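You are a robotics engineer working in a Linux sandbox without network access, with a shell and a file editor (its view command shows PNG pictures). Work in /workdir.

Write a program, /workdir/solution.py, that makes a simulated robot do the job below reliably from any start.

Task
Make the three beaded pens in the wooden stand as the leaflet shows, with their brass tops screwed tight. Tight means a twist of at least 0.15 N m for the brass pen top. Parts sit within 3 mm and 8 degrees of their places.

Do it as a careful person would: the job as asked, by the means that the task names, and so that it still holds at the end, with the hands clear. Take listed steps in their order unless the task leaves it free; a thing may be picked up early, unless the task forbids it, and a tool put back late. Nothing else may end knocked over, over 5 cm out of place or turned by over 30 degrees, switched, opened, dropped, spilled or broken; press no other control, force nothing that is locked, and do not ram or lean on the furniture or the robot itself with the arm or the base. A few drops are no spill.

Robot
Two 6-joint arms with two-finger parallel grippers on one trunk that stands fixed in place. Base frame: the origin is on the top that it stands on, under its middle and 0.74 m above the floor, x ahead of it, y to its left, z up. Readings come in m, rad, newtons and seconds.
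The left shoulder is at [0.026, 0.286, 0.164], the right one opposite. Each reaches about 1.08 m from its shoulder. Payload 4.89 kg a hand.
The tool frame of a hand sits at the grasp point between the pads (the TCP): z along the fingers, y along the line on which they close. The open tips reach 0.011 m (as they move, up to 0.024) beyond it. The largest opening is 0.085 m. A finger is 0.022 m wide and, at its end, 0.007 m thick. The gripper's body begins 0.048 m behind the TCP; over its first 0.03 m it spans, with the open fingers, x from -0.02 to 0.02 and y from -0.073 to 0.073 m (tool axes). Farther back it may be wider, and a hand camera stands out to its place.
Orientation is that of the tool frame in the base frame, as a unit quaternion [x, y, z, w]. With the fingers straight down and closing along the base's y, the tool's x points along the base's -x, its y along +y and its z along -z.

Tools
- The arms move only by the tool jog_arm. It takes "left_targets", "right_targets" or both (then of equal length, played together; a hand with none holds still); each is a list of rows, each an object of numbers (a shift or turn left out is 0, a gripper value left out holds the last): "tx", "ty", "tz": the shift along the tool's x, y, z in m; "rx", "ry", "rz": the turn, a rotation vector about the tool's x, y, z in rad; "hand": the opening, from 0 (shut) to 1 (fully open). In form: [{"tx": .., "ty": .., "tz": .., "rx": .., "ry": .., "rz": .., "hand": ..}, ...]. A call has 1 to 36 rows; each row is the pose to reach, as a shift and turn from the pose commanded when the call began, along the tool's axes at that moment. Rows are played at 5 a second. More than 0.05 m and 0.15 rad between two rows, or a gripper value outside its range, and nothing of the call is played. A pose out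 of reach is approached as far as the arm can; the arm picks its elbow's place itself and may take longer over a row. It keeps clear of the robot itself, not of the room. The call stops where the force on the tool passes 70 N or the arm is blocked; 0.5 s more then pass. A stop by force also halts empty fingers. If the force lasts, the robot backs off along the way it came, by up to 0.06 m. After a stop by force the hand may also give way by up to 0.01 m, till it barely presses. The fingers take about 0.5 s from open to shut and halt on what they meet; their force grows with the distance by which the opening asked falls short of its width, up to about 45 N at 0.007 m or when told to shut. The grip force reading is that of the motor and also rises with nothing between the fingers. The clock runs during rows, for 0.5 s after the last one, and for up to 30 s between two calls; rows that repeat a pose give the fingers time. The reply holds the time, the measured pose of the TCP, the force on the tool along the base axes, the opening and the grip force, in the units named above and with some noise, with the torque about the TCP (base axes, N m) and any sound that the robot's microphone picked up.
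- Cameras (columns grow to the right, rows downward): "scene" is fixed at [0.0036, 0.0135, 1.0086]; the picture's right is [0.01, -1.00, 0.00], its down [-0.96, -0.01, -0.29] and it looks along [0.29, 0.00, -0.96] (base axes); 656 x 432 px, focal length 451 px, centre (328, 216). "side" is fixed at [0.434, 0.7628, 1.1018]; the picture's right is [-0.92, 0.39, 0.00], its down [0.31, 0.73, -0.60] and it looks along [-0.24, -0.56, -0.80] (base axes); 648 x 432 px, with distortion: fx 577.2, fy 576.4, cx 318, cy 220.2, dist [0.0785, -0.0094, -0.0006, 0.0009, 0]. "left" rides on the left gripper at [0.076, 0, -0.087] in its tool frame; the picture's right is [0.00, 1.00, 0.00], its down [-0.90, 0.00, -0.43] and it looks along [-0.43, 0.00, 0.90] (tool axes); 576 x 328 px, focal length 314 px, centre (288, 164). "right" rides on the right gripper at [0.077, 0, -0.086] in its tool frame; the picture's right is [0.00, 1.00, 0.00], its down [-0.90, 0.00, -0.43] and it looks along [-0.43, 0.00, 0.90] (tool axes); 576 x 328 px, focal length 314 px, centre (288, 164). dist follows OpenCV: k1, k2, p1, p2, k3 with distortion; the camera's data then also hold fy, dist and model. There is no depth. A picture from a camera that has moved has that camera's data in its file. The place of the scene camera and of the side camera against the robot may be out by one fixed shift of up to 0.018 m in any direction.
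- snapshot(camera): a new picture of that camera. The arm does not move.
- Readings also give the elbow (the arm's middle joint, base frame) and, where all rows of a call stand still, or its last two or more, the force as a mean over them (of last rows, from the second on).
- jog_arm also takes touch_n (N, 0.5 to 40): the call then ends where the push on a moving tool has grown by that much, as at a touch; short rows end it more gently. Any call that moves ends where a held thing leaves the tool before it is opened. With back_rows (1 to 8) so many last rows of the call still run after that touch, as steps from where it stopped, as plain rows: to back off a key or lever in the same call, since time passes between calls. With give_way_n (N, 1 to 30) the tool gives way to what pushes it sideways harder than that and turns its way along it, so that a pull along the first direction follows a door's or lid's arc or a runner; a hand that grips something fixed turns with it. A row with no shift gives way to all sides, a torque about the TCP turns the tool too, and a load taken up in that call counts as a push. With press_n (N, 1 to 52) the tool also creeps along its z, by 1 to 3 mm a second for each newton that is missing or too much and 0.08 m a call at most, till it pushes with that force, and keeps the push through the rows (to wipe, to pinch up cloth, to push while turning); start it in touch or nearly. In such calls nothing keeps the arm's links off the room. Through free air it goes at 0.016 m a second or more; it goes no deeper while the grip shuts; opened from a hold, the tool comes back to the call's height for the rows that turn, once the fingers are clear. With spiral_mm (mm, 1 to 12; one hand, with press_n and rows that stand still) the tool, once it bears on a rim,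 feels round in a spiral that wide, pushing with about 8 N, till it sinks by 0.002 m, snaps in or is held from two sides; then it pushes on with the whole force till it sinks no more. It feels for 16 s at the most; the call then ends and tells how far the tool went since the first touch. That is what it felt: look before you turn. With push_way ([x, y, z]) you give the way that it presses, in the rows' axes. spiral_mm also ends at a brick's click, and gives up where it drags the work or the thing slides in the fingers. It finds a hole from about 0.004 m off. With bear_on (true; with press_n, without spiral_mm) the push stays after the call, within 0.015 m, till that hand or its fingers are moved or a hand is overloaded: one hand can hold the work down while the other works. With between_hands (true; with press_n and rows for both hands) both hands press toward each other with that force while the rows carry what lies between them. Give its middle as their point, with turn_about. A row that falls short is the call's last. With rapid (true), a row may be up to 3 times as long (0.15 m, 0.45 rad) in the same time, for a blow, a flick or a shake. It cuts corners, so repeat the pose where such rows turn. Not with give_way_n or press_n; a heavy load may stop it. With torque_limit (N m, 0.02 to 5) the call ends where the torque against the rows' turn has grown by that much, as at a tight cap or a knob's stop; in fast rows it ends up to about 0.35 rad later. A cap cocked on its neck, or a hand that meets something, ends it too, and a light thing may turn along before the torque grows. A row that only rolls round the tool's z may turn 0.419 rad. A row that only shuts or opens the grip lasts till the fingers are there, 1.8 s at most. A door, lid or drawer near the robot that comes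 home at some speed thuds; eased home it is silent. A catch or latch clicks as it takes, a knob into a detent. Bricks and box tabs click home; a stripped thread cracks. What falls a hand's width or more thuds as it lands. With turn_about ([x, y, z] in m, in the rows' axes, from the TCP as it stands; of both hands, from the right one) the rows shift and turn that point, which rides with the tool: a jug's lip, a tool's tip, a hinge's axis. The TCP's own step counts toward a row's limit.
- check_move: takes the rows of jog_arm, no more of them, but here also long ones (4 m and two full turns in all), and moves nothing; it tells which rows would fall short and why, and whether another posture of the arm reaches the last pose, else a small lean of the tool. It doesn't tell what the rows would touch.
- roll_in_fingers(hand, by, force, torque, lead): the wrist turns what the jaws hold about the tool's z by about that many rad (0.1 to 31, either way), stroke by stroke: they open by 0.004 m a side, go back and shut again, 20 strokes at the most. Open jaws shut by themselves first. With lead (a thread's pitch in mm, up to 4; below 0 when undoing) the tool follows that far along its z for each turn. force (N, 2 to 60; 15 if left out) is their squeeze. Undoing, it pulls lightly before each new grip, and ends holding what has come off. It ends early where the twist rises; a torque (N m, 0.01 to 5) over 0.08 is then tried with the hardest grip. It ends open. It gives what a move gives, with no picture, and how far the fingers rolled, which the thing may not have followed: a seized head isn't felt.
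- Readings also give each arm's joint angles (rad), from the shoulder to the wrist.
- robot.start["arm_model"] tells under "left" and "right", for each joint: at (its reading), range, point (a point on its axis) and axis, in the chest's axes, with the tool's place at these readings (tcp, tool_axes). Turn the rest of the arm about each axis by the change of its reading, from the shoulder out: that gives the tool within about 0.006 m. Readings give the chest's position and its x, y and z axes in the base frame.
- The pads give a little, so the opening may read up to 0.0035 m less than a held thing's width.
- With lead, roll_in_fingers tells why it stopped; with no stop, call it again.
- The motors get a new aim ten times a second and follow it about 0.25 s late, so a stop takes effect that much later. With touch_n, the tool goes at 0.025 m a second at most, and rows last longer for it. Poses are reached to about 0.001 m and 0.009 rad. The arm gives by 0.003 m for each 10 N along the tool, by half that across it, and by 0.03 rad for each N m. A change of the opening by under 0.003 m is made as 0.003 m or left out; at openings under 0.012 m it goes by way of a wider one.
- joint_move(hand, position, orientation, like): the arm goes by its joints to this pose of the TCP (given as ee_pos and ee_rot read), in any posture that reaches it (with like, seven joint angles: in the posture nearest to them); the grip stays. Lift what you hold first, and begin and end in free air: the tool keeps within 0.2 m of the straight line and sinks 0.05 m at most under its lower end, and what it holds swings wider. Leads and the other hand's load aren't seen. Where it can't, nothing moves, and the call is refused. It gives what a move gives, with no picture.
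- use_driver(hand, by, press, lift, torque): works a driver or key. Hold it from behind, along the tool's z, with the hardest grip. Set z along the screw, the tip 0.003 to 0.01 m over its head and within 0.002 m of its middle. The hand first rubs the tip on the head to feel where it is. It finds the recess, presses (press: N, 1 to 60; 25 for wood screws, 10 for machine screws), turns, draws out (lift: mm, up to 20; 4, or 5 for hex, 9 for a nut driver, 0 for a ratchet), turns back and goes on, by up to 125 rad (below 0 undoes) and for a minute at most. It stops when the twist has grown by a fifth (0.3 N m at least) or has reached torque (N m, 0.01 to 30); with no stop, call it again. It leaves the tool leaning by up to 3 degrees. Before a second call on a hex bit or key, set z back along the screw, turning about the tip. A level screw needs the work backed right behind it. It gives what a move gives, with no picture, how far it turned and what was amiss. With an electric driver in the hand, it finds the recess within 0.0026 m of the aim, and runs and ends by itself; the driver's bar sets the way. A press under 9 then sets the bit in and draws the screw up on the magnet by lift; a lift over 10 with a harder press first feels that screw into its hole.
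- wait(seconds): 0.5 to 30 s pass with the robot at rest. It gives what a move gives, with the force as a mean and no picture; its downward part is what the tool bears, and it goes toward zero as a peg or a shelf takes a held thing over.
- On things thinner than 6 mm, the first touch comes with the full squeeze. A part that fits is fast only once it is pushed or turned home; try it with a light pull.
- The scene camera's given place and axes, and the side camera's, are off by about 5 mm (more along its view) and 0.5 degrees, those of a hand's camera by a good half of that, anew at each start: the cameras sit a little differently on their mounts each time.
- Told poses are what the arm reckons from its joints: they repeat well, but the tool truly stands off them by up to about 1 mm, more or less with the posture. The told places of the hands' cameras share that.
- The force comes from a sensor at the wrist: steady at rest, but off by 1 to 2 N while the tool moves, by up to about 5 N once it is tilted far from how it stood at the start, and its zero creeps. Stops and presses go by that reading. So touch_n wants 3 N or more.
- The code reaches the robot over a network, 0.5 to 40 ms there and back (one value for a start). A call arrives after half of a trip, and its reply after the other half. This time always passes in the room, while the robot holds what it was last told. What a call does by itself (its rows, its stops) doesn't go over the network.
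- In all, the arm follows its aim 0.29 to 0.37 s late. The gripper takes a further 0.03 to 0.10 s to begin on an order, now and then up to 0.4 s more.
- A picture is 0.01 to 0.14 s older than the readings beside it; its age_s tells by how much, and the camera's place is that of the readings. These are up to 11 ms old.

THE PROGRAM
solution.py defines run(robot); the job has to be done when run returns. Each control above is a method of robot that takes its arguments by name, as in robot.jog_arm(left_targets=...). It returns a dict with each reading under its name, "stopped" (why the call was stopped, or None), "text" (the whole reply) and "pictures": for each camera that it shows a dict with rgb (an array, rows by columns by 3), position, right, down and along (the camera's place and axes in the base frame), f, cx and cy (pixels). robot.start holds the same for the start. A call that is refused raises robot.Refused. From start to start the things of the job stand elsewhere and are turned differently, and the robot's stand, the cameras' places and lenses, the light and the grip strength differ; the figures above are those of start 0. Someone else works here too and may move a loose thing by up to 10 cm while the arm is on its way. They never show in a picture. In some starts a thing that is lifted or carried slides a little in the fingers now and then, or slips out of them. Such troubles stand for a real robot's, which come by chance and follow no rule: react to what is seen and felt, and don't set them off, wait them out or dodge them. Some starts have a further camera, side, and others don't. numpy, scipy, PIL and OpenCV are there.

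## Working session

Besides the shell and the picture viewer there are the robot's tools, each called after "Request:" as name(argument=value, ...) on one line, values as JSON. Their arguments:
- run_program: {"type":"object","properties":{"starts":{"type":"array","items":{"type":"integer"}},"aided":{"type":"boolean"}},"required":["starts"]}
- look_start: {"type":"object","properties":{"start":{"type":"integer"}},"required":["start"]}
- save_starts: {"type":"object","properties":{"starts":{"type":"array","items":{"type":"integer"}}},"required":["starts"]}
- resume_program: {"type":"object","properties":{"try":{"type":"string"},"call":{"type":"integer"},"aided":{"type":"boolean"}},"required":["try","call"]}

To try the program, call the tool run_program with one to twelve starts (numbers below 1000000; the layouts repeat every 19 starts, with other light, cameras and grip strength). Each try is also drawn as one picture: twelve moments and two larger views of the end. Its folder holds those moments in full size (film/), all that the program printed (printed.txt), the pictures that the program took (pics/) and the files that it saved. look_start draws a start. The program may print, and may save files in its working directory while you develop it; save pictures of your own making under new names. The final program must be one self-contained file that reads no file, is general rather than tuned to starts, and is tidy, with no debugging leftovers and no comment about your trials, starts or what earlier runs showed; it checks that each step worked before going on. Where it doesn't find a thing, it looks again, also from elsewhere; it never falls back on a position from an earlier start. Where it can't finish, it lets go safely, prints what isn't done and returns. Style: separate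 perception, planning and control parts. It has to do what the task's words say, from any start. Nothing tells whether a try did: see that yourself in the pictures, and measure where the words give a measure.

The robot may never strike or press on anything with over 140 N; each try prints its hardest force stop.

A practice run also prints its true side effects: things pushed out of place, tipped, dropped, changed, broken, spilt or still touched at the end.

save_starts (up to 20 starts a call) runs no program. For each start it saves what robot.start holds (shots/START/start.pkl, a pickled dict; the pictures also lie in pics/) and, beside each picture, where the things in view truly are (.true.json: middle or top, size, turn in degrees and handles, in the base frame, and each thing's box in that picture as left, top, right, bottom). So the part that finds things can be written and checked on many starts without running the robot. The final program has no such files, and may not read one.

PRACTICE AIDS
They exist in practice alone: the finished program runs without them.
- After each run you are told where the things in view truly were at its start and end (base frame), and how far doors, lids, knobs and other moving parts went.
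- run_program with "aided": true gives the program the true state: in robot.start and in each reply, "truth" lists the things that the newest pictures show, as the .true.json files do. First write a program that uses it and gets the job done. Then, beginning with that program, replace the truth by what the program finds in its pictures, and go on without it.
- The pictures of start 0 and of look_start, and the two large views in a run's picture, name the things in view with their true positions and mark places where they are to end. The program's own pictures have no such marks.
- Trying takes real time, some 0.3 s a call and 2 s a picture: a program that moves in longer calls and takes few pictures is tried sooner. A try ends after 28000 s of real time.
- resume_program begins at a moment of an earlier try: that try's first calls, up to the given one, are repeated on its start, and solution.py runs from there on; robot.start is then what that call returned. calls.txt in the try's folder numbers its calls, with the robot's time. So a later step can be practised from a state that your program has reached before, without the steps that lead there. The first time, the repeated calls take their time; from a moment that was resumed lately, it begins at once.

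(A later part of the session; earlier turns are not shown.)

```bash
cd /workdir; cat src/q_plan.py src/r_rig.py
```

```text
# =============================================================================
# Planning: grasps, looks and placings
# =============================================================================

YAWS = np.arange(24) * np.pi / 12
PEN_GRIP, LYING_PEN_GRIP = 0.049, 0.028
LOOK_OPENING = 0.040
PRESS_RUN_UP = 0.04


def best_first(rated):
    """The options of (cost, option) pairs, the cheapest first."""
    return [option for _, option in sorted(rated, key=lambda pair: pair[0])]


def obstacles_of(scene, skip=(), ground=True):
    """What is in the way. skip lists things, and numbers of stacks, that the hand is to touch."""
    if scene.leaflet is None:
        return Obstacles(boxes=[(ORIGIN.moved([0.7, 0, 0]), np.array([0.42, 1.0, 0.275]))])
    found = Obstacles(boxes=[
        (scene.leaflet.carry(LEAFLET_SHEET).moved([0.012, 0, 0]), LEAFLET_HALF + [0.016, 0.008, 0.006]),
        (scene.leaflet.moved([WALL_BEHIND_LEAFLET + 0.5, 0, 0]), np.array([0.5, 2.0, 2.0])),
        *((ORIGIN.moved([0, side * (TABLE_SIZE[1] / 2 + 0.5), 0]), np.array([2.0, 0.5, 2.0])) for side in (1, -1))])
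    if ground:
        found.boxes.append((ORIGIN.moved(-0.5 * UP), np.array([2.0, 2.0, 0.5])))
    if scene.stand is not None:
        found.boxes.append((scene.stand, STAND_HALF + [0.001, 0.001, 0.022]))
    for board in scene.boards:
        if ground or not any(isinstance(thing, Thing) and scene.floor(thing.pose.p) > 0 for thing in skip):
            found.boxes.append((board.pose, BOARD_HALF + [0.0005, 0.0005, 0.004]))
        for peg in board.pose.to_base(board.pegs):
            found.rods += [(peg, peg + (COLLAR_HEIGHT - 0.003) * UP, 0.0045), (peg, peg + PIN_HEIGHT * UP, 0.0015)]
        for holder in board.pose.to_base(board.holders):
            found.rods.append((holder, holder + (HOLDER_HEIGHT - 0.005) * UP, 0.0115))
    for thing in scene.loose:
        if thing not in skip:
            ends = (PEN_POINT, PEN_END) if thing.kind.shape is BARREL else (0, 0)
            found.rods.append((*thing.pose.to_base(np.outer(ends, UP)), thing.kind.shape.radius + 0.0015))
    for index, stack in enumerate(scene.stacks):
        if stack and index not in skip:
            foot = scene.above(index, SEATED_PEN_HEIGHT)
            found.rods += [(foot, foot + (PEN_END + 0.007 * (BRASS_TOP in stack)) * UP, 0.009)]
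            if len(stack) > 1:
                found.rods += [(foot + (PEN_SHOULDER + 0.01) * UP, foot + stack_height(stack[1:4]) * UP, 0.015)]
    return found


def load_balls(held):
    """Balls that cover a held thing, whose pose is given in the tool frame."""
    if held is None:
        return np.empty((0, 4))
    if held.kind.shape is BARREL:
        return ball_row(*held.pose.to_base(np.outer((PEN_POINT + 0.004, PEN_END), UP)), 0.006, 16)
    return np.array([[*held.pose.p, held.kind.shape.radius + 0.002]])


def parks(side):
    """Places for an idle hand, from the usual one to those farther out of the way."""
    return [Pose(np.array([x, y * side, z]), attitude(yaw * side))
            for x, y, z, yaw in ((0.34, 0.42, 0.36, 0.0), (0.20, 0.56, 0.40, 1.0),
                                 (0.46, 0.34, 0.42, 0.0), (0.42, 0.17, 0.58, 0.0), (0.40, 0.03, 0.60, -0.5))]


def survey_poses(side, round_, wide):
    """Poses from which a hand's camera covers its half of the work place, or with wide, of the whole table.

    Each round looks from a little elsewhere.
    """
    stations = [(0.31, 0.38, 1.57), (0.31, 0.20, 1.57), (0.31, 0.02, 1.57)]
    if wide:
        stations += [(0.12, 0.13, 1.57), (0.12, 0.13, -2.6), (0.26, 0.10, -2.6), (0.36, 0.16, -1.0),
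                     (0.42, 0.40, -0.5), (0.26, 0.50, 1.57), (0.10, 0.55, -1.57)]
    shift, swing = 0.02 * np.sin(1.3 * round_), 0.3 * np.sin(2.2 * round_)
    return [Pose(np.array([x + shift, y * side, 0.32]), attitude((yaw + swing) * side)) for x, y, yaw in stations]


class Grasp(NamedTuple):
    """A tool pose that takes a thing, the opening to come with, and the way back from it to start from."""
    pose: Pose
    opening: float
    back: np.ndarray
    cost: float


def tool_at(centre, R, offset, beyond, width):
    """The tool pose with a part's centre between the pads: off their middle, and before their tips."""
    return Pose(centre - R @ [offset, 0, tip_reach(width) - beyond], R)


def upright_grasps(thing):
    shape, axis = thing.kind.shape, thing.pose.R[:, 2]
    lean = leaning(axis)
    if shape is BARREL:
        for yaw in YAWS:
            yield Grasp(Pose(thing.pose.to_base(PEN_GRIP * UP), lean @ attitude(yaw)), 0.026, 0.085 * axis, 0.0)
        return
    for spin, pitch in itertools.product(YAWS, (0, 0.3, -0.3, 0.52, -0.52)):
        R = lean @ attitude(bearing(thing.pose.R[:, 0]) + spin, pitch)
        wide_way = shape is FACETED and np.cos(6 * spin) > -0.9
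        for offset, beyond in itertools.product((0, 0.003, -0.003, 0.0055, -0.0055), (0.0065, 0.005, 0.0032)):
            pose = tool_at(thing.pose.p, R, offset, beyond, shape.width)
            cost = 6 * abs(pitch) + 200 * abs(offset) + 200 * (0.0065 - beyond) + 1.5 * wide_way
            yield Grasp(pose, 2 * shape.radius + 0.008, 0.04 * axis, cost)
            yield Grasp(pose, 2 * shape.radius + 0.0045, 0.04 * axis, cost + 0.5)


def set_down_pitch(held):
    """The pitch at which a held part is best set down, and what that costs.

    A bead or top is stood up if the wrist can swing it far enough. Otherwise it is laid on its side, as a pen is.
    """
    shape, options = held.kind.shape, []
    for pitch in np.radians(np.arange(-45, 46, 5)):
        R = attitude(0, pitch)
        tilt = angle_between(R @ held.pose.R[:, 2], UP)
        if len(shape.open_ends) == 2:
            tilt = min(tilt, np.pi - tilt)
        lowest = (R @ held.pose.p)[2] - shape.reach(R @ held.pose.R, -UP)
        drop = max(lowest - (tip_corners(shape.width) @ R.T)[:, 2].min() + 0.0005, 0)
        stands = tilt < 0.45 and shape is not BARREL
        miss = (tilt / 0.2) ** 2 if stands else 25 + ((tilt - 1.55) / 0.25) ** 2
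        options.append((miss + (drop / 0.003) ** 2, pitch))
    cost, pitch = min(options)
    return pitch, cost


def righting_grasps(thing):
    """Grasps of a bead or top that does not stand, from which a swing of the wrist sets it up."""
    shape, axis = thing.kind.shape, thing.pose.R[:, 2]
    yaws = bearing(axis) + np.array([0, np.pi]) if np.sin(thing.tilt) > 0.25 else YAWS[::2]
    for yaw, pitch, offset, beyond in itertools.product(
            yaws, np.radians(np.arange(-45, 46, 9)), (0, 0.003, -0.003, 0.006, -0.006), (0.005, 0.0035)):
        pose = tool_at(thing.pose.p, attitude(yaw, pitch), offset, beyond, shape.width)
        _, cost = set_down_pitch(Thing(thing.kind, pose.inverse().carry(thing.pose)))
        yield Grasp(pose, shape.width + 0.008, 0.04 * UP, 0.3 * cost + 60 * abs(offset) + 200 * (0.005 - beyond))


def points_away(pen_axis, hand_axis):
    """Whether a pen points far enough along the fingers to be stood in a socket."""
    return angle_between(-pen_axis, hand_axis) < 1.0


def lying_pen_grasps(thing):
    """Grasps of a pen that lies: best slanting toward its point, or else such as serve to move it."""
    axis = thing.pose.R[:, 2]
    for height, flip, pitch, bite in itertools.product(
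            (LYING_PEN_GRIP, 0.02, 0.01, 0, -0.012), (0, np.pi), np.radians([-45, -36, -18, 0]), (0.0032, 0.006)):
        R = attitude(bearing(axis) + flip, pitch)
        offset = (PAD_HALF_WIDTH + bite * np.sin(pitch)) * np.sign(pitch)
        pose = tool_at(thing.pose.to_base(height * UP), R, offset, bite * np.cos(pitch), BARREL.width)
        placeable = points_away(axis, R[:, 2]) and not flip
        if height >= 0.02 or not placeable:
            cost = 50 * (LYING_PEN_GRIP - height) - pitch / 2 if placeable else 8 + 50 * abs(height) - pitch
            yield Grasp(pose, 0.018, 0.04 * UP, cost + 300 * (0.006 - bite))


def clear_grasps(scene, thing):
    """For each attitude of the hand, the best grasp of a thing that leaves room for the fingers."""
    fallen_grasps = lying_pen_grasps if thing.kind.shape is BARREL else righting_grasps
    grasps = list(upright_grasps(thing) if thing.upright else fallen_grasps(thing))
    everything, beside = (obstacles_of(scene, [thing], ground).around(thing.pose.p, 0.2) for ground in (True, False))
    kept = []
    for opening in {grasp.opening for grasp in grasps}:
        group = [grasp for grasp in grasps if grasp.opening == opening]
        shut = hand_balls(thing.kind.shape.width)
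        balls = carried(np.vstack([hand_balls(opening), shut[shut[:, 2] > 0.01]]), [grasp.pose for grasp in group])
        for grasp, hard, soft in zip(group, everything.gaps(balls).min(1), beside.gaps(balls).min(1)):
            if hard > 0.0004:
                crowding = 2 * np.exp(-soft / 0.002) + 0.5 * np.exp(-soft / 0.012)
                kept.append(grasp._replace(cost=grasp.cost + crowding))
    worst_first = sorted(kept, key=lambda grasp: -grasp.cost)
    return list({grasp.pose.R.tobytes(): grasp for grasp in worst_first}.values())


class Reach(NamedTuple):
    """A grasp, the hand that makes it, and where the other hand waits."""
    hand: str
    park: Pose
    grasp: Grasp

    def resembles(self, reach):
        return (self.hand == reach.hand and length(self.park.p - reach.park.p) < 0.01
                and length(turn_between(self.grasp.pose.R, reach.grasp.pose.R)) < 0.29)


def tightness(gap):
    """The cost of a small gap within the robot, where the arm may refuse to go."""
    return 2 * np.exp((0.018 - np.maximum(gap, 0)) / 0.008)


def rooms(arms, hand, state, obstacles, places=None):
    """For each of some places of the other hand, by default its parks, that place and the room that it leaves."""
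    return [(place, Room(arms, hand, state, HandState(place, LOOK_OPENING), obstacles))
            for place in (parks(arms[other(hand)].side) if places is None else places)]


def board_presses(arms, hand, scene, thing):
    """Tool poses in which shut fingers hold a board down beside a thing on it, leaning away from that."""
    board, found = scene.board_near(thing.pose.p).pose, []
    away = HandState(parks(arms[other(hand)].side)[0], LOOK_OPENING)
    room = Room(arms, hand, HandState(ORIGIN, 0.0), away, obstacles_of(scene))
    for yaw in YAWS:
        options = []
        for apart, swing, pitch in itertools.product((0.045, 0.06, 0.08), (0, 0.5, -0.5), (0.5, 0.7, -0.6, -0.9)):
            spot = thing.pose.p - apart * heading(yaw)
            if (np.abs(board.to_local([spot, spot - 0.6 * apart * heading(yaw)]))[:, :2] < BOARD_HALF[:2] - 0.008).all():
                R = attitude(yaw + swing + np.pi * (pitch < 0), pitch)
                tip = min(tip_corners(0.0) @ R.T, key=lambda corner: corner[2])
                options.append((30 * apart + abs(swing), Pose(spot - tip, R).at_height(2 * BOARD_HALF[2] - tip[2])))
        if options:
            poses = [pose.moved(rise * UP) for _, pose in options for rise in (0.008, 0.02, PRESS_RUN_UP)]
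            things, robot = (gap.reshape(-1, 3).min(1) for gap in room.gaps(poses))
            found += sorted(((cost + tightness(gap), pose) for (cost, pose), gap, free in zip(options, robot, things)
                             if free > 0.005 and gap > Room.ROBOT_MARGIN), key=lambda pair: pair[0])[:3]
    return best_first(found)


def reaches(arms, scene, thing, present, stuck=False):
    """Ways to take a thing, the best first; present holds the hands' poses.

    For a thing that is stuck on its board, the other hand is not parked but holds that board down.
    """
    grasps, obstacles, rated = clear_grasps(scene, thing), obstacles_of(scene, [thing]), []
    poses = [pose for grasp in grasps for pose in (grasp.pose, grasp.pose.moved(grasp.back))]
    for hand in HANDS if grasps else ():
        q = arms[hand].joints([present[hand], *poses[::2]])
        effort = 0.04 * np.abs(q[1:, 5] - q[0, 5]) + np.maximum(-arms[hand].side * thing.pose.p[1], 0)
        state = HandState(ORIGIN, thing.kind.shape.width)
        presses = board_presses(arms, other(hand), scene, thing) if stuck else None
        for rank, (park, room) in enumerate(rooms(arms, hand, state, obstacles, presses)):
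            things, robot = (gap.reshape(-1, 2).min(1) for gap in room.gaps(poses))
            costs = effort + (0.05 if stuck else 0.2) * rank + tightness(robot)
            rated += [(grasps[k].cost + costs[k], Reach(hand, park, grasps[k]))
                      for k in np.flatnonzero((things > 0) & (robot > Room.ROBOT_MARGIN))]
    return best_first(rated)


def look_poses(room, place, near, taken=()):
    """Tool poses that show a place from close by and from another side than the tool poses taken, the best first."""
    def side_of(pose):
        return unit((pose.to_base(CAMERA_PLACE) - place)[:2])

    poses = [Pose(place + rise * UP + ahead * heading(yaw), attitude(yaw))
             for rise in (0.052, 0.09, 0.14, 0.2) for ahead in (0.0, 0.04, -0.04) for yaw in YAWS]
    things, robot = room.gaps(poses)
    free = (things > Room.TRAVEL_MARGIN) & (robot > Room.ROBOT_MARGIN)
    poses, rated = list(itertools.compress(poses, free)), []
    if not poses:
        return []
    rolls = room.arm.joints([near, *poses])[:, 5]
    for pose, roll, gap, sight in zip(poses, rolls[1:], robot[free], room.sights(poses, place)):
        apart = min((angle_between(side_of(pose), side_of(before)) for before in taken), default=np.pi)
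        away, slant = pose.p - place, angle_between(pose.to_base(CAMERA_PLACE) - place, UP)
        if sight > 0.003:
            rated.append((10 * away[2] + 12 * length(away[:2]) + 6 * max(0.4 - slant, 0) + 0.1 * abs(roll - rolls[0])
                          + 3 * max(1 - apart, 0) + tightness(gap) + 3 * max(1 - sight / 0.015, 0), pose))
    return best_first(rated)


def aligned(held, place, axis, yaw):
    """The tool pose that puts a held thing's middle at a place, with its axis along axis."""
    R = leaning(axis) @ attitude(yaw) @ leaning(-UP, held.pose.R[:, 2])
    return Pose(place - R @ held.pose.p, R)


def placing_yaws(room, held, place, rise, near):
    """The yaws at which a held thing can be brought straight down to a place, the best first."""
    poses = [aligned(held, place + height * UP, UP, yaw) for yaw in YAWS for height in np.linspace(0, rise, 4)]
    things, robot = (gap.reshape(-1, 4).min(1) for gap in room.gaps(poses))
    rolls = room.arm.joints([near, *poses[::4]])[:, 5]
    costs = np.exp(-things / 0.006) + 0.05 * np.abs(rolls[1:] - rolls[0]) + tightness(robot)
    return [YAWS[k] for k in np.argsort(costs) if things[k] > 0.003 and robot[k] > Room.ROBOT_MARGIN]


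def set_down_poses(room, held, spot, foresight):
    """Tool poses that set a held part on a spot of the table, the roomiest first.

    With foresight, the hand must also have room to take the part again, slanting toward its foot.
    """
    shape, (pitch, _) = held.kind.shape, set_down_pitch(held)
    outline = np.vstack([tip_corners(shape.width), held.pose.to_base(shape.points)])
    height = -(outline @ attitude(0, pitch).T)[:, 2].min()
    poses = [Pose(spot - R @ held.pose.p, R).at_height(height) for R in (attitude(yaw, pitch) for yaw in YAWS)]
    passed = [pose.moved(rise * UP) for rise in (0.012, 0.05) for pose in poses]
    for part in (pose.carry(held.pose) for pose in poses) if foresight else ():
        grip = part.to_base(LYING_PEN_GRIP * UP * (shape is BARREL)) + 0.02 * UP
        passed.append(tool_at(grip, attitude(bearing(part.R[:, 2]), -np.pi / 4), 0.0, 0.0, shape.width))
    things, robot = (gap.reshape(-1, len(YAWS)).min(0) for gap in room.gaps(passed))
    return [poses[k] for k in np.argsort(-np.minimum(robot, 0.05) - things)
            if things[k] > 0.008 and robot[k] > 2 * Room.ROBOT_MARGIN]


def free_spots(scene, near):
    """Open places on the table within easy reach; first come those that are roomy and near to a place."""
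    spots = np.array(list(itertools.product(np.arange(0.22, 0.46, 0.02), np.arange(-0.42, 0.43, 0.02), [0])))
    room = obstacles_of(scene, ground=False).gaps(spots @ np.eye(3, 4) + [0, 0, 0.008, 0.04])
    return best_first((length(spot - near) - 5 * gap, spot) for spot, gap in zip(spots, room) if gap > 0)


class Teamwork(NamedTuple):
    """One hand's hold on a pen's barrel, and the yaws between which the other can turn its top."""
    holder: str
    hold: Pose
    yaws: tuple


HOLD_HEIGHT, HOLD_OPENING, HOLD_RUN_UP = 0.064, 0.028, 0.05
SCREW_OPENING = TOP.width + 0.009


def screw_pose(centre, axis, yaw):
    return tool_at(centre, leaning(axis) @ attitude(yaw), 0.0, 0.0065, TOP.width)


def turning_range(room, centre, axis):
    """The widest run of yaws, high to low, through which a hand can turn a top."""
    yaws = np.arange(-2 * np.pi, 2 * np.pi, np.pi / 12)
    poses = [screw_pose(centre, axis, yaw) for yaw in yaws[:24]]
    things, robot = room.gaps(poses + [pose.moved(0.04 * UP) for pose in poses])
    free = np.tile(((things > 0.004) & (robot > Room.ROBOT_MARGIN)).reshape(2, -1).all(0), 2)
    roll = np.tile(room.arm.joints(poses)[:, 5], 2)
    best, first = (0.0, 0.0), 0
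    for k in range(len(yaws)):
        if not free[k]:
            first = k + 1
        elif k and abs(roll[k] - roll[k - 1]) > 1:
            first = k
        elif k > first and yaws[k] - yaws[first] > best[0] - best[1]:
            best = (yaws[k], yaws[first])
    return best


def teamworks(arms, scene, index):
    """Ways to hold the pen in a socket and to turn its top, the best first."""
    obstacles = obstacles_of(scene, [index])
    barrel, top = scene.above(index, HOLD_HEIGHT), scene.above(index, ROD_END_HEIGHT + 0.005)
    rated = []
    for holder, pitch, yaw in itertools.product(HANDS, np.radians([55, 48, 62]), YAWS):
        turner = other(holder)
        hold = tool_at(barrel, attitude(yaw, pitch), 0.0, 0.0105, BARREL.width)
        away = HandState(parks(arms[turner].side)[0], SCREW_OPENING)
        room = Room(arms, holder, HandState(hold, HOLD_OPENING), away, obstacles)
        gap = room.clearance(line(hold, hold.moved(-HOLD_RUN_UP * hold.R[:, 2]), 0.025))
        if gap < 0.002:
            continue
        high, low = turning_range(Room(arms, turner, away, HandState(hold, BARREL.width), obstacles), top, UP)
        if high - low > 1.2:
            cost = 4 / (high - low) + 2 * np.exp(-gap / 0.004) + 2 * abs(pitch - np.radians(55))
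            rated.append((cost, Teamwork(holder, hold, (high, low))))
    return best_first(rated)


# =============================================================================
# Control: the robot's calls
# =============================================================================

def as_rows(start, poses):
    """Poses as rows of jog_arm: shifts and turns from start, along its axes."""
    rows, last = [], np.zeros(3)
    for pose in poses:
        vector = turn_between(start.R, pose.R)
        if length(vector - last) > np.pi:
            vector = vector * (1 - 2 * np.pi / length(vector))
        last = vector
        values = map(float, [*start.to_local(pose.p), *vector])
        rows.append(dict(zip(("tx", "ty", "tz", "rx", "ry", "rz"), values)))
    return rows


class Rig:
    """The robot, with its latest readings and what each hand holds (posed in the tool frame)."""
    MAX_ROWS = 36
    LEAST_TURN = 0.012  # The wrist does not follow smaller turns, and asking for them only shifts the tool.

    def __init__(self, robot):
        self.robot, self.reading = robot, robot.start
        self.arms = {hand: Arm(hand, robot.start) for hand in HANDS}
        self.held = dict.fromkeys(HANDS)

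    def pose(self, hand):
        return Pose(np.array(self.reading[hand + "_ee_pos"], float),
                    Rotation.from_quat(self.reading[hand + "_ee_rot"]).as_matrix())

    def poses(self):
        return {hand: self.pose(hand) for hand in HANDS}

    def opening(self, hand):
        return self.reading[hand + "_opening"]

    def roll(self, hand):
        return self.reading[hand + "_joint angles"][-1]

    def torque(self, hand):
        return np.array(self.reading[hand + "_torque"])

    def burden(self, hand):
        """What a hand bears, as a mean taken at rest."""
        self.robot.wait(seconds=0.5)
        self.reading = self.robot.wait(seconds=3.0)
        return -self.reading[hand + "_contact_force"][2]

    def state(self, hand):
        return HandState(self.pose(hand), self.opening(hand), load_balls(self.held[hand]))

    def feels(self, hand, kind):
        """Whether the fingers have halted as they would on a part of this kind."""
        return kind.shape.width - 0.004 < self.opening(hand) < 2 * kind.shape.radius + 0.003

    def jog(self, hand, rows, **options):
        """Play rows; returns why the call stopped early, or None."""
        try:
            self.reading = self.robot.jog_arm(**{hand + "_targets": rows}, **options)
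        except self.robot.Refused as refusal:
            raise Trouble(f"the {hand} arm refused a move: {refusal}") from refusal
        for holder, held in self.held.items():
            if held and self.opening(holder) < 0.004:
                self.held[holder] = None
                raise Trouble(f"the {held.kind.name} slipped out of the {holder} hand")
        return self.reading["stopped"]

    def play(self, hand, poses, opening=None, **options):
        """Move through poses, one a row; returns why the move stopped early, or None."""
        calls = -(-len(poses) // self.MAX_ROWS)
        for part in np.array_split(np.arange(len(poses)), calls):
            start, goals = self.pose(hand), [poses[i] for i in part]
            if all(length(turn_between(start.R, goal.R)) < self.LEAST_TURN for goal in goals):
                goals = [Pose(goal.p, start.R) for goal in goals]
            rows = as_rows(start, goals)
            if opening is not None:
                rows[0]["hand"] = min(opening / MAX_OPENING, 1.0)
            stopped = self.jog(hand, rows, **options)
            if stopped:
                return stopped
        return None

    def follow(self, hand, legs, step=0.04, twist=0.13, **options):
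        poses = [pose for leg in legs for pose in timed(leg, step, twist)]
        return self.play(hand, poses + poses[-1:], **options)

    def slide(self, hand, goal, step=0.02, **options):
        """Go straight to goal through free air."""
        if stopped := self.follow(hand, [line(self.pose(hand), goal)], step, **options):
            raise Trouble(f"the {hand} hand was stopped: {stopped}")

    def feel_along(self, hand, start, way, stretches, force=5.0, opening=None):
        """Move from about start along a way, through stretches (to how far, step a row), till a touch.

        Returns how far from start the hand has got.
        """
        marks = [0.0]
        for end, step in stretches:
            if end > marks[-1]:
                marks += list(np.linspace(marks[-1], end, int((end - marks[-1]) / step) + 2)[1:])
        self.play(hand, [start.moved(mark * way) for mark in marks + marks[-1:]], opening, touch_n=force)
        return float((self.pose(hand).p - start.p) @ way)

    def bear_down(self, hand, force):
        """Press down on what a hand touches, till that hand is next moved."""
        way = [float(share) for share in -UP @ self.pose(hand).R]
        self.jog(hand, [{"tz": 0.0}] * 6, press_n=force, push_way=way, bear_on=True)

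    def grip(self, hand, opening):
        self.jog(hand, [{"hand": min(opening / MAX_OPENING, 1.0)}])

    def let_go(self, hand, opening):
        self.held[hand] = None
        self.grip(hand, opening)

    def agrees(self, hand, poses):
        """Whether the robot itself finds that the arm can pass through these poses."""
        picks = np.unique(np.linspace(0, len(poses) - 1, self.MAX_ROWS).astype(int))
        rows = as_rows(self.pose(hand), [poses[i] for i in picks])
        try:
            return "fall short" not in self.robot.check_move(**{hand + "_targets": rows})["text"]
        except self.robot.Refused:
            return False

    def shoot(self, hand):
        """A picture from a hand's camera, with where the hand and the rest of the robot were."""
        own, _ = self.arms[hand].link_balls(self.arms[hand].joints([self.pose(hand)]))
        balls = np.concatenate([own, self.arms[other(hand)].balls(self.state(other(hand)))], 1)[0]
        return Shot(self.robot.snapshot(camera=hand)["pictures"][hand], self.pose(hand), self.opening(hand), balls)
```

```bash
cd /workdir; cat src/s_crew.py
```

```text
# =============================================================================
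# Control: moving among the things, and looking at them
# =============================================================================

class Crew:
    """Both arms with their cameras, and the scene that these keep up to date."""
    SAFE_HEIGHT, CLOSE_RANGE = 0.36, 0.25

    def __init__(self, robot):
        self.rig, self.scene = Rig(robot), Scene()
        self.lenses, self.rounds = {}, itertools.count()

    def room(self, hand, opening=None, skip=()):
        state = self.rig.state(hand)
        return Room(self.rig.arms, hand, state._replace(opening=opening or state.opening),
                    self.rig.state(other(hand)), obstacles_of(self.scene, skip))

    def try_going(self, hand, goals, opening=None, skip=(), onward=np.zeros(3)):
        """Go by a clear way to the first of the goals that has one, and from which the arm can also
        shift by onward. Returns that goal, or None."""
        narrower = opening if opening and opening < self.rig.opening(hand) - 0.003 else None
        room, start = self.room(hand, narrower, skip), self.rig.pose(hand)
        ways = ((goal, legs) for search, count in ((room.routes, 16), (room.detours, 2))
                for goal in goals[:count] for legs in itertools.islice(search(start, goal), 2))
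        for goal, legs in ways:
            if not self.rig.agrees(hand, [pose for leg in legs for pose in leg] + line(goal, goal.moved(onward))):
                continue
            if stopped := self.rig.follow(hand, legs, opening=narrower):
                raise Trouble(f"the {hand} arm was stopped on its way: {stopped}")
            if opening and opening > self.rig.opening(hand) + 0.003:
                self.rig.grip(hand, opening)
            return goal
        return None

    def go(self, hand, goals, *how, **more):
        goal = self.try_going(hand, goals, *how, **more)
        if goal is None:
            raise NoWay(f"the {hand} arm has no clear way")
        return goal

    def park(self, hand, place=None):
        """Send a hand to a park. The other hand first leaves if it could be shut in or bars the way."""
        side, mate = self.rig.arms[hand].side, other(hand)
        place = place or parks(side)[0]
        opening = None if self.rig.held[hand] else LOOK_OPENING
        if length(self.rig.pose(hand).p - place.p) < 0.01:
            return
        if side * self.rig.pose(mate).p[1] > 0.12:
            self.try_going(mate, parks(-side))
        if not self.try_going(hand, [place], opening):
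            self.go(mate, parks(-side))
            self.go(hand, [place], opening)

    def make_room(self, hand, plan, opening, skip=()):
        """Park the other hand where plan(room) finds options for this one, and return these."""
        mate = self.rig.pose(other(hand))
        choices = rooms(self.rig.arms, hand, HandState(ORIGIN, opening), obstacles_of(self.scene, skip))
        for place, room in sorted(choices[:3], key=lambda choice: length(choice[0].p - mate.p) > 0.01) + choices[3:]:
            if options := plan(room):
                self.park(other(hand), place)
                return options
        raise Trouble(f"the {hand} arm has no room to work")

    def look(self, hand):
        return View(self.rig.shoot(hand), self.lenses[hand], self.CLOSE_RANGE)

    def look_at(self, hand, place, taken=(), skip=()):
        """A close view of a place, from another side than that of the tool poses taken."""
        opening = None if self.rig.held[hand] else LOOK_OPENING
        room = self.room(hand, opening, skip)
        self.go(hand, look_poses(room, place, self.rig.pose(hand), taken), opening, skip)
        return self.look(hand)

    def rise(self):
        """Lift both hands straight up, above all that stands on the table."""
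        for hand in HANDS:
            pose = self.rig.pose(hand)
            if pose.p[2] < self.SAFE_HEIGHT - 0.005:
                self.rig.slide(hand, pose.at_height(self.SAFE_HEIGHT), 0.03)

    def back_off(self, hand):
        """Draw a hand back from whatever it is at; it keeps hold of a loose part."""
        pose, held = self.rig.pose(hand), self.rig.held[hand]
        if pose.p[2] > 0.22 or self.room(hand).gaps([pose])[0] > 0.02:
            return
        if not held and 0.004 < self.rig.opening(hand) < SCREW_OPENING - 0.003:
            self.rig.grip(hand, SCREW_OPENING)
        way = -pose.R[:, 2] if angle_between(pose.R[:, 2], -UP) > 0.8 else UP
        self.rig.follow(hand, [line(pose, pose.moved(0.06 * way))], 0.012)

    def survey(self, wide=False):
        """Look over the work place with both hands, each time from elsewhere; with wide, over the whole table."""
        round_, views = next(self.rounds), []
        for hand in sorted(HANDS, key=lambda hand: -abs(self.rig.pose(hand).p[1])):
            self.park(other(hand))
            held, shots = self.rig.held[hand], []
            opening = None if held else MAX_OPENING
            for station in survey_poses(self.rig.arms[hand].side, round_, wide):
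                if (self.room(hand, opening).clearance([station]) > Room.TRAVEL_MARGIN
                        and self.try_going(hand, [station], opening)):
                    shots.append(self.rig.shoot(hand))
            if hand not in self.lenses:
                self.lenses[hand] = calibrate(shots)
            for shot in shots:
                views.append(View(shot, self.lenses[hand]).without([held.body(shot.hand)] if held else []))
        self.scene.take_in(views)

    def looker_for(self, place, planned=()):
        """Choose a hand that sees a place from many sides, and park the other one out of its way.

        planned lists pairs of a hand and the other one's park that are to be preferred.
        """
        arms, obstacles, counts = self.rig.arms, obstacles_of(self.scene), []
        hands = sorted(HANDS, key=lambda hand: (0.3 * length(self.rig.pose(hand).p - place) - arms[hand].side * place[1]
                                                + bool(self.rig.held[hand])))
        pairs = [*planned, *((hand, park) for hand in hands for park in parks(-arms[hand].side))]
        for hand, park in pairs:
            room = Room(arms, hand, HandState(ORIGIN, LOOK_OPENING), HandState(park, LOOK_OPENING), obstacles)
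            counts.append(len(look_poses(room, place, self.rig.pose(hand))))
            if counts[-1] >= 60:
                break
        hand, park = pairs[np.argmax(counts)]
        self.park(other(hand), park)
        return hand

    def inspect(self, thing):
        """Look at a loose thing from several sides and renew its pose; False if it is not there."""
        ways = reaches(self.rig.arms, self.scene, thing, self.rig.poses())
        hand, views = self.looker_for(thing.pose.p, [way[:2] for way in ways[:1]]), []
        while len(views) < 4:
            views.append(self.look_at(hand, thing.pose.p, [view.hand for view in views]))
            self.scene.mask(views[-1])
            if len(views) == 1:
                self.scene.respot(views[0], thing)
                continue
            fit = study_loose(views, thing)
            if fit.support < 0.3:
                return False
            if fit.support > 0.55 and (thing.kind.shape is not ROUND or mouth_seen(views, ROUND, fit.pose)):
                thing.pose = fit.pose
                self.scene.refine_around(views, thing)
                self.scene.settle(thing)
                return True
        return False

    def find(self, kind):
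        """A loose part of a kind, seen from close by."""
        for thing in [thing for thing in self.scene.loose if thing.kind == kind][:4]:
            with contextlib.suppress(NoWay):
                if self.inspect(thing):
                    return thing
            self.scene.forget(lambda other_thing: other_thing is thing)
        raise Trouble(f"the {kind.name} was not found")

    def stack_views(self, index, hand=None):
        """Ever longer lists of close views of what stands in a socket, from two sides to four."""
        place, views = self.scene.above(index, ROD_END_HEIGHT), []
        hand = hand or self.looker_for(place)
        while len(views) < 4:
            views.append(self.look_at(hand, place, [view.hand for view in views]))
            if len(views) > 1:
                self.scene.confirm_stand(views)
                yield views

    def recount(self, index):
        """See how far the pen in a socket has really got."""
        stack, parts = self.scene.stacks[index], RECIPE[index]
        stack[:] = stack or parts[:1]
        for views in self.stack_views(index):
            counts = range(min(len(stack) + 1, len(parts)), 0, -1)
            count = next((n for n in counts if last_in_place(views, self.scene.socket(index), parts[:n])), 0)
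            if count >= len(stack):
                break
        stack[:] = parts[:count]
```

```bash
cd /workdir; cat src/t_job.py
```

```text
# =============================================================================
# Control: the steps of the job
# =============================================================================

SHUT = 0.0


class Fitter:
    """Fetches pens, beads and tops, and puts them in their places."""
    BOARD_DRAG, PRESS_FORCE = 0.5, 15.0

    def __init__(self, crew):
        self.crew, self.rig, self.scene = crew, crew.rig, crew.scene

    def hold_board(self, hand, press):
        """Press on a board with shut fingers at the tool pose press; whether there was a way to it."""
        self.crew.park(other(hand))
        above = self.crew.try_going(hand, [press.moved(PRESS_RUN_UP * UP)], onward=-(PRESS_RUN_UP + 0.005) * UP)
        if above is None:
            return False
        self.rig.grip(hand, SHUT)
        stretches = [(PRESS_RUN_UP - 0.004, 0.005), (PRESS_RUN_UP + 0.008, 0.001)]
        if abs(self.rig.feel_along(hand, above, -UP, stretches) - PRESS_RUN_UP) > 0.004:
            raise Trouble("the board was not felt where it should be")
        self.rig.bear_down(hand, self.PRESS_FORCE)
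        return True

    def approach(self, thing, stuck):
        """Bring a hand over a thing, ready to take it; returns the hand and its grasp."""
        ways = reaches(self.rig.arms, self.scene, thing, self.rig.poses(), stuck)
        for _ in range(24):
            if not ways:
                break
            hand, place, grasp = way = ways[0]
            if not stuck:
                self.crew.park(other(hand), place)
            if ((not stuck or self.hold_board(other(hand), place)) and
                    self.crew.try_going(hand, [grasp.pose.moved(grasp.back)], LOOK_OPENING, [thing], -1.04 * grasp.back)):
                return hand, grasp
            self.crew.back_off(other(hand))
            ways = [reach for reach in ways if not reach.resembles(way)]
        raise Trouble(f"no hand can take the {thing.kind.name}")

    def close_on(self, hand, grasp, thing):
        """From above a thing, bring the fingers round it and grip it."""
        shift = shift_of(self.crew.look(hand), thing)
        if shift is None:
            raise Trouble(f"the {thing.kind.name} is no longer where it was")
        thing.pose = thing.pose.moved(shift)
        start, far = grasp.pose.moved(shift + 0.85 * grasp.back), 0.85 * length(grasp.back)
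        self.rig.play(hand, [start, start], grasp.opening)
        if self.rig.feel_along(hand, start, -unit(grasp.back), [(far - 0.018, 0.005), (far, 0.003)]) < far - 0.002:
            raise Trouble(f"the fingers met something on their way to the {thing.kind.name}")
        idle = self.rig.burden(hand) if self.scene.on_peg(thing.pose.p) else None
        self.rig.grip(hand, SHUT)
        if not self.rig.feels(hand, thing.kind):
            raise Trouble(f"the fingers missed the {thing.kind.name}")
        self.rig.held[hand] = as_gripped(self.crew.look(hand), thing)
        return idle

    def unpeg(self, hand, idle, rise):
        """Lift a gripped part off its peg by rise; if the board comes along, put both back and let go.

        idle is what the hand bore before the grip. Returns whether the part came off.
        """
        held, low = self.rig.held[hand], self.rig.pose(hand)
        self.rig.feel_along(hand, low, UP, [(rise, 0.002)], 35.0)
        if self.rig.burden(hand) - idle < self.BOARD_DRAG:
            return True
        self.rig.slide(hand, low, 0.002)
        self.rig.let_go(hand, held.kind.shape.width + 0.008)
        return False

    def take(self, thing, stuck=False):
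        """Pick up a thing that has been inspected; returns the hand that holds it."""
        hand, grasp = self.approach(thing, stuck)
        idle = self.close_on(hand, grasp, thing)
        above = self.rig.pose(hand).moved(grasp.back)
        came = idle is None or self.unpeg(hand, idle, 0.03 if stuck else 0.013)
        self.rig.slide(hand, above, 0.012)
        if came:
            self.scene.forget(lambda loose: loose is thing)
        if stuck:
            self.crew.back_off(other(hand))
        if not came and stuck:
            raise Trouble(f"the {thing.kind.name} does not come off its peg")
        return hand if came else self.take(thing, stuck=True)

    def set_down(self, hand):
        """Put what a hand holds on the open table, so that it is easy to take again."""
        held = self.rig.held[hand]
        opening = held.kind.shape.width + 0.012

        def plan(room):
            spots = free_spots(self.scene, self.rig.pose(hand).p * [1, 0.7, 0])[:120:4]
            choices = (set_down_poses(room, held, spot, foresight) for foresight in (True, False) for spot in spots)
            return next(filter(None, choices), None)

        goals = [pose.moved(0.03 * UP) for pose in self.crew.make_room(hand, plan, opening)]
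        above = self.crew.go(hand, goals, onward=-0.032 * UP)
        self.rig.feel_along(hand, above, -UP, [(0.024, 0.005), (0.032, 0.001)], 4.0)
        pose = self.rig.pose(hand).carry(held.pose)
        self.rig.let_go(hand, opening)
        self.rig.slide(hand, above.moved(0.015 * UP), 0.01)
        self.scene.loose.insert(0, Thing(held.kind, pose))

    def fetch(self, kind):
        """Get a part into a hand, fit to be placed; returns that hand."""
        for _ in range(6):
            thing = self.crew.find(kind)
            hand = self.take(thing)
            if thing.upright or kind.shape is BARREL and points_away(thing.pose.R[:, 2], self.rig.pose(hand).R[:, 2]):
                return hand
            self.set_down(hand)
        raise Trouble(f"the {kind.name} could not be set upright")

    def aim(self, hand, index, mouth, seat):
        """Bring a held part over a socket or rod, looking at both from two sides.

        mouth and seat are the heights of the part's middle where it begins to go in and where it
        ends. Returns the two views and the yaw at which the hand can go down.
        """
        held = self.rig.held[hand]
        hover = mouth + (0.045 if held.kind.shape is BARREL else 0.022)

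        def plan(room):
            return placing_yaws(room, held, self.scene.above(index, seat), hover - seat, self.rig.pose(hand))

        yaws = self.crew.make_room(hand, plan, held.kind.shape.width + 0.008, [index])
        goals = [aligned(held, self.scene.above(index, hover), UP, yaw) for yaw in yaws]
        views = [self.crew.look_at(hand, self.scene.above(index, mouth - held.kind.shape.half), goals[:1])]
        goal = self.crew.go(hand, goals, onward=(seat - hover - 0.003) * UP)
        views.append(self.crew.look(hand))
        fit = study_held(views[-1].without(self.scene.brasswork()), held)
        if fit.support < 0.3:
            raise Trouble(f"the {held.kind.name} does not sit in the fingers as it should")
        held.pose = fit.pose
        for view in views:
            view.hide(held.body(view.hand))
        self.scene.confirm_stand(views)
        return views, yaws[[pose is goal for pose in goals].index(True)]

    def lower(self, hand, mouth, axis, yaw, depth, enough):
        """Lower a held part along axis from where its middle is at mouth, by depth at most; returns by how much.

        Where it meets something before it has gone in by enough, it is lifted and tried a little aside.
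        """
        held, run_up = self.rig.held[hand], 0.004
        stretches = [(run_up + min(0.004, depth), 0.0012), (run_up + depth - 0.004, 0.005),
                     (run_up + depth + 0.0015, 0.0012)]
        for aside in ((0, 0), (1, 0), (-1, 0), (0, 1), (0, -1), (2, 0), (-2, 0)):
            self.rig.slide(hand, aligned(held, mouth + 0.011 * axis, axis, yaw))
            R = self.rig.pose(hand).R
            start = Pose(mouth + run_up * axis + R @ (np.array([*aside, 0]) * 0.0012 - held.pose.p), R)
            self.rig.slide(hand, start)
            went = self.rig.feel_along(hand, start, -axis, stretches, 4.0) - run_up
            if went > enough:
                return went
            self.rig.slide(hand, start)
        raise Trouble(f"the {held.kind.name} would not go in")

    def withdraw(self, hand, index, axis, rise):
        """Let go of a part that has been fitted, and lift the hand off it."""
        self.scene.stacks[index].append(self.rig.held[hand].kind)
        self.rig.let_go(hand, self.rig.opening(hand) + 0.009)
        self.rig.slide(hand, self.rig.pose(hand).moved(rise * axis), 0.015)

    def fit_pen(self, hand, index):
        mouth = SOCKETS[index, 2] - PEN_POINT
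        _, yaw = self.aim(hand, index, mouth, SEATED_PEN_HEIGHT)
        depth = mouth - SEATED_PEN_HEIGHT
        self.lower(hand, self.scene.above(index, mouth), UP, yaw, depth, depth - 0.012)
        self.withdraw(hand, index, UP, 0.085)

    def fit_on_rod(self, hand, index):
        shape, stack = self.rig.held[hand].kind.shape, self.scene.stacks[index]
        depth = TOP_RESTS_BY if shape is TOP else PEN_END - stack_height(stack[1:])
        views, yaw = self.aim(hand, index, ROD_END_HEIGHT + shape.half, ROD_END_HEIGHT + shape.half - depth)
        rod = study_rod(views, self.scene.socket(index), stack)
        if rod is None:
            raise Trouble(f"the {stack[0].name} is not in the stand as it should be")
        axis = rod.R[:, 2]
        went = self.lower(hand, rod.to_base((PEN_END + shape.half) * UP), axis, yaw, depth, min(depth / 2, 0.008))
        self.withdraw(hand, index, axis, went + 0.04)

    def add(self, index):
        """Put the next part of a pen in its place, and see that it is there."""
        stack = self.scene.stacks[index]
        kind, count = RECIPE[index][len(stack)], len(stack)
        hand = next((hand for hand in HANDS if self.rig.held[hand]), None)
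        if hand and self.rig.held[hand].kind != kind:
            self.set_down(hand)
            hand = None
        hand = hand or self.fetch(kind)
        (self.fit_pen if kind.shape is BARREL else self.fit_on_rod)(hand, index)
        if not last_in_place([self.crew.look(hand)], self.scene.socket(index), stack):
            self.crew.recount(index)
        if len(stack) <= count:
            raise Trouble(f"the {kind.name} did not stay in its place")
        self.scene.forget(lambda thing: thing.kind not in self.scene.wanted())


class Tightener:
    """Screws the tops home with one hand while the other keeps the pen from spinning."""
    SNUG_TWIST, SURE_TWIST, FULL_TWIST = 0.08, 0.18, 0.21

    def __init__(self, crew):
        self.crew, self.rig, self.scene = crew, crew.rig, crew.scene

    def hold_barrel(self, index):
        """Grip a pen below its beads; returns the teamwork chosen."""
        kind = RECIPE[index][0]
        for teamwork in teamworks(self.rig.arms, self.scene, index)[:8]:
            hand, hold = teamwork.holder, teamwork.hold
            back = -HOLD_RUN_UP * hold.R[:, 2]
            self.crew.park(other(hand))
            if self.crew.try_going(hand, [hold.moved(back)], HOLD_OPENING, onward=-back):
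                break
        else:
            raise Trouble(f"the hands cannot both reach the {kind.name}")
        aside = barrel_aside(self.crew.look(hand), kind, self.scene.above(index, HOLD_HEIGHT))
        if aside is None:
            raise Trouble(f"the {kind.name} is no longer where it was")
        start, far = hold.moved(0.8 * back + aside), 0.8 * HOLD_RUN_UP
        self.rig.slide(hand, start)
        if self.rig.feel_along(hand, start, hold.R[:, 2], [(far, 0.004)], 8.0) < far - 0.003:
            raise Trouble(f"the fingers met something on their way to the {kind.name}")
        self.rig.grip(hand, SHUT)
        if not self.rig.feels(hand, kind):
            raise Trouble(f"the fingers missed the {kind.name}")
        return teamwork

    def locate_top(self, index, hand):
        """The pose of the top on a pen, with z along the pen."""
        for views in self.crew.stack_views(index, hand):
            if top := study_top(views[-3:], self.scene.socket(index), RECIPE[index]):
                return top
        raise Trouble(f"the top of the {RECIPE[index][0].name} was not seen")

    def straddle(self, hand, top, yaws):
        """Bring the open fingers down on both sides of a top, at the first of the yaws that can be reached."""
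        axis = top.R[:, 2]
        goals = [screw_pose(top.p + 0.04 * axis, axis, yaw) for yaw in yaws]
        start = self.crew.go(hand, goals, SCREW_OPENING, onward=-0.045 * axis).moved(-0.01 * axis)
        self.rig.slide(hand, start)
        if self.rig.feel_along(hand, start, -axis, [(0.03, 0.004)]) < 0.028:
            raise Trouble("the fingers met something on their way to a brass top")
        return start.moved(-0.03 * axis)

    def grip_top(self, hand):
        self.rig.grip(hand, SHUT)
        if not self.rig.feels(hand, BRASS_TOP):
            raise Trouble("the fingers missed a brass top")

    def spin(self, hand, angle):
        """Turn a gripped top quickly, following its thread down; whether it turned lightly all the way."""
        sink = 0.0002 + THREAD_PITCH * angle / (2 * np.pi)
        rows = [{"tz": sink, "rz": float(mark)} for mark in np.linspace(0, angle, int(angle / 0.36) + 2)]
        return not self.rig.jog(hand, rows, torque_limit=self.SNUG_TWIST)

    def wring(self, hand, angle, idle):
        """Turn a gripped top in small steps till it is tight; returns the twist that it bore at rest.

        idle is the wrist's torque with the fingers open.
        """
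        twists = [0.0]
        for _ in range(int(angle / 0.06)):
            self.rig.jog(hand, [{"rz": 0.06}] * 3)
            twists.append(float((idle - self.rig.torque(hand)) @ self.rig.pose(hand).R[:, 2]))
            if twists[-1] > self.FULL_TWIST and twists[-2] > self.SURE_TWIST:
                break
        return max(map(np.mean, zip(twists, twists[1:])))

    def screw(self, hand, start, span):
        """Turn the top between the fingers, in strokes of span from the tool pose start, till it is tight."""
        turned, snug, twists = 0.0, False, []
        while turned < 2.5 * np.pi * (TOP_SEATS_BY - TOP_RESTS_BY) / THREAD_PITCH:
            idle, roll = self.rig.torque(hand), self.rig.roll(hand)
            self.grip_top(hand)
            twist = self.wring(hand, min(span, 0.8), idle) if snug else 0.0
            snug = twist > self.SNUG_TWIST if snug else not self.spin(hand, span)
            angle = abs(self.rig.roll(hand) - roll)
            self.rig.grip(hand, SCREW_OPENING)
            twists.append(twist)
            if twist > self.SURE_TWIST or sum(twist > TIGHT_TWIST for twist in twists) >= 3:
                return
            turned += angle
            start = start.moved(THREAD_PITCH * angle / (2 * np.pi) * start.R[:, 2] * (not twist))
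            self.rig.jog(hand, [{"rz": float(mark)} for mark in np.linspace(0, -angle, int(angle / 0.4) + 2)[1:]])
            self.rig.play(hand, [start] * 3)
        raise Trouble("a brass top does not get tight")

    def tighten(self, index):
        holder, _, (high, low) = self.hold_barrel(index)
        turner = other(holder)
        top = self.locate_top(index, turner)
        start = self.straddle(turner, top, np.arange(high, low + 0.9, -0.26))
        span = (bearing(-start.R[:, 0]) - low) % (2 * np.pi)
        self.screw(turner, start, min(span, high - low))
        self.crew.back_off(turner)
        self.crew.go(turner, parks(self.rig.arms[turner].side))
        self.crew.back_off(holder)

    def straighten(self, index):
        """See that a finished pen stands straight in its socket, with its top screwed down."""
        for _ in range(4):
            hand = self.crew.looker_for(self.scene.above(index, ROD_END_HEIGHT))
            top = self.locate_top(index, hand)
            lean = top.p - self.scene.above(index, top.p[2])
            if length(lean) < 0.002:
                return
            held = Thing(BRASS_TOP, screw_pose(top.p, UP, 0.0).inverse().carry(upright_at(top.p)))
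            room = self.crew.room(hand, SCREW_OPENING, [index])
            start = self.straddle(hand, top, placing_yaws(room, held, top.p, 0.04, self.rig.pose(hand)))
            self.grip_top(hand)
            self.rig.slide(hand, Pose(start.p - lean, leaning(UP, top.R[:, 2]) @ start.R), 0.002)
            self.crew.back_off(hand)
        raise Trouble(f"the {RECIPE[index][0].name} does not stay upright")


class Job:
    """The steps of the leaflet in their order, each tried again after a fresh look where it fails."""
    TRIES = 6

    def __init__(self, robot):
        self.crew = Crew(robot)
        self.fitter, self.tightener = Fitter(self.crew), Tightener(self.crew)
        self.tight, self.straight = set(), set()

    def steps_left(self):
        """What is still to do, as (words, socket, action, the set that records it)."""
        pens = list(enumerate(parts[0].name for parts in RECIPE))
        return ([(f"place the {RECIPE[index][layer].name} of socket {index + 1}", index, self.fitter.add, set())
                 for layer in range(len(RECIPE[0])) for index, _ in pens
                 if len(self.crew.scene.stacks[index]) <= layer]
                + [(f"tighten the top of the {name}", index, self.tightener.tighten, self.tight)
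                   for index, name in pens if index not in self.tight]
                + [(f"check that the {name} stands straight", index, self.tightener.straighten, self.straight)
                   for index, name in pens if index not in self.straight])

    def regroup(self, index, failures):
        """Back off, and look at the table and at the pen in work anew."""
        rig, scene = self.crew.rig, self.crew.scene
        for hand in sorted(HANDS, key=lambda hand: -rig.pose(hand).p[2]):
            self.crew.back_off(hand)
        for hand in HANDS:
            if rig.held[hand] and rig.held[hand].kind.shape is not BARREL and failures % 2 == 0:
                self.fitter.set_down(hand)
        wanted = scene.wanted()
        self.crew.survey(wide=failures > 1)
        if scene.stacks[index] or failures > 1:
            self.crew.recount(index)
        if len(scene.wanted()) > len(wanted):
            self.crew.survey(wide=failures > 1)

    def work(self):
        failures, setback = collections.Counter(), False
        self.crew.rise()
        while steps := self.steps_left():
            words, index, action, done = steps[0]
            try:
                if not self.crew.scene.boards:
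                    self.crew.survey(wide=failures[words] > 1)
                elif setback:
                    self.regroup(index, failures[words])
                else:
                    action(index)
                    done.add(index)
                setback = False
            except Trouble:
                failures[words] += 1
                setback = True
                if failures[words] >= self.TRIES:
                    raise

    def finish(self):
        """Put down what is still held, and take the hands away."""
        for hand in sorted(HANDS, key=lambda hand: -self.crew.rig.pose(hand).p[2]):
            self.crew.back_off(hand)
        for hand in HANDS:
            if self.crew.rig.held[hand]:
                self.fitter.set_down(hand)
        for hand in HANDS:
            self.crew.park(hand)


def run(robot):
    job = Job(robot)
    for part in (job.work, job.finish):
        try:
            part()
        except Trouble as trouble:
            print(f"Gave up: {trouble}.")
    if steps := job.steps_left():
        print("Not done:", "; ".join(words for words, *_ in steps) + ".")
```

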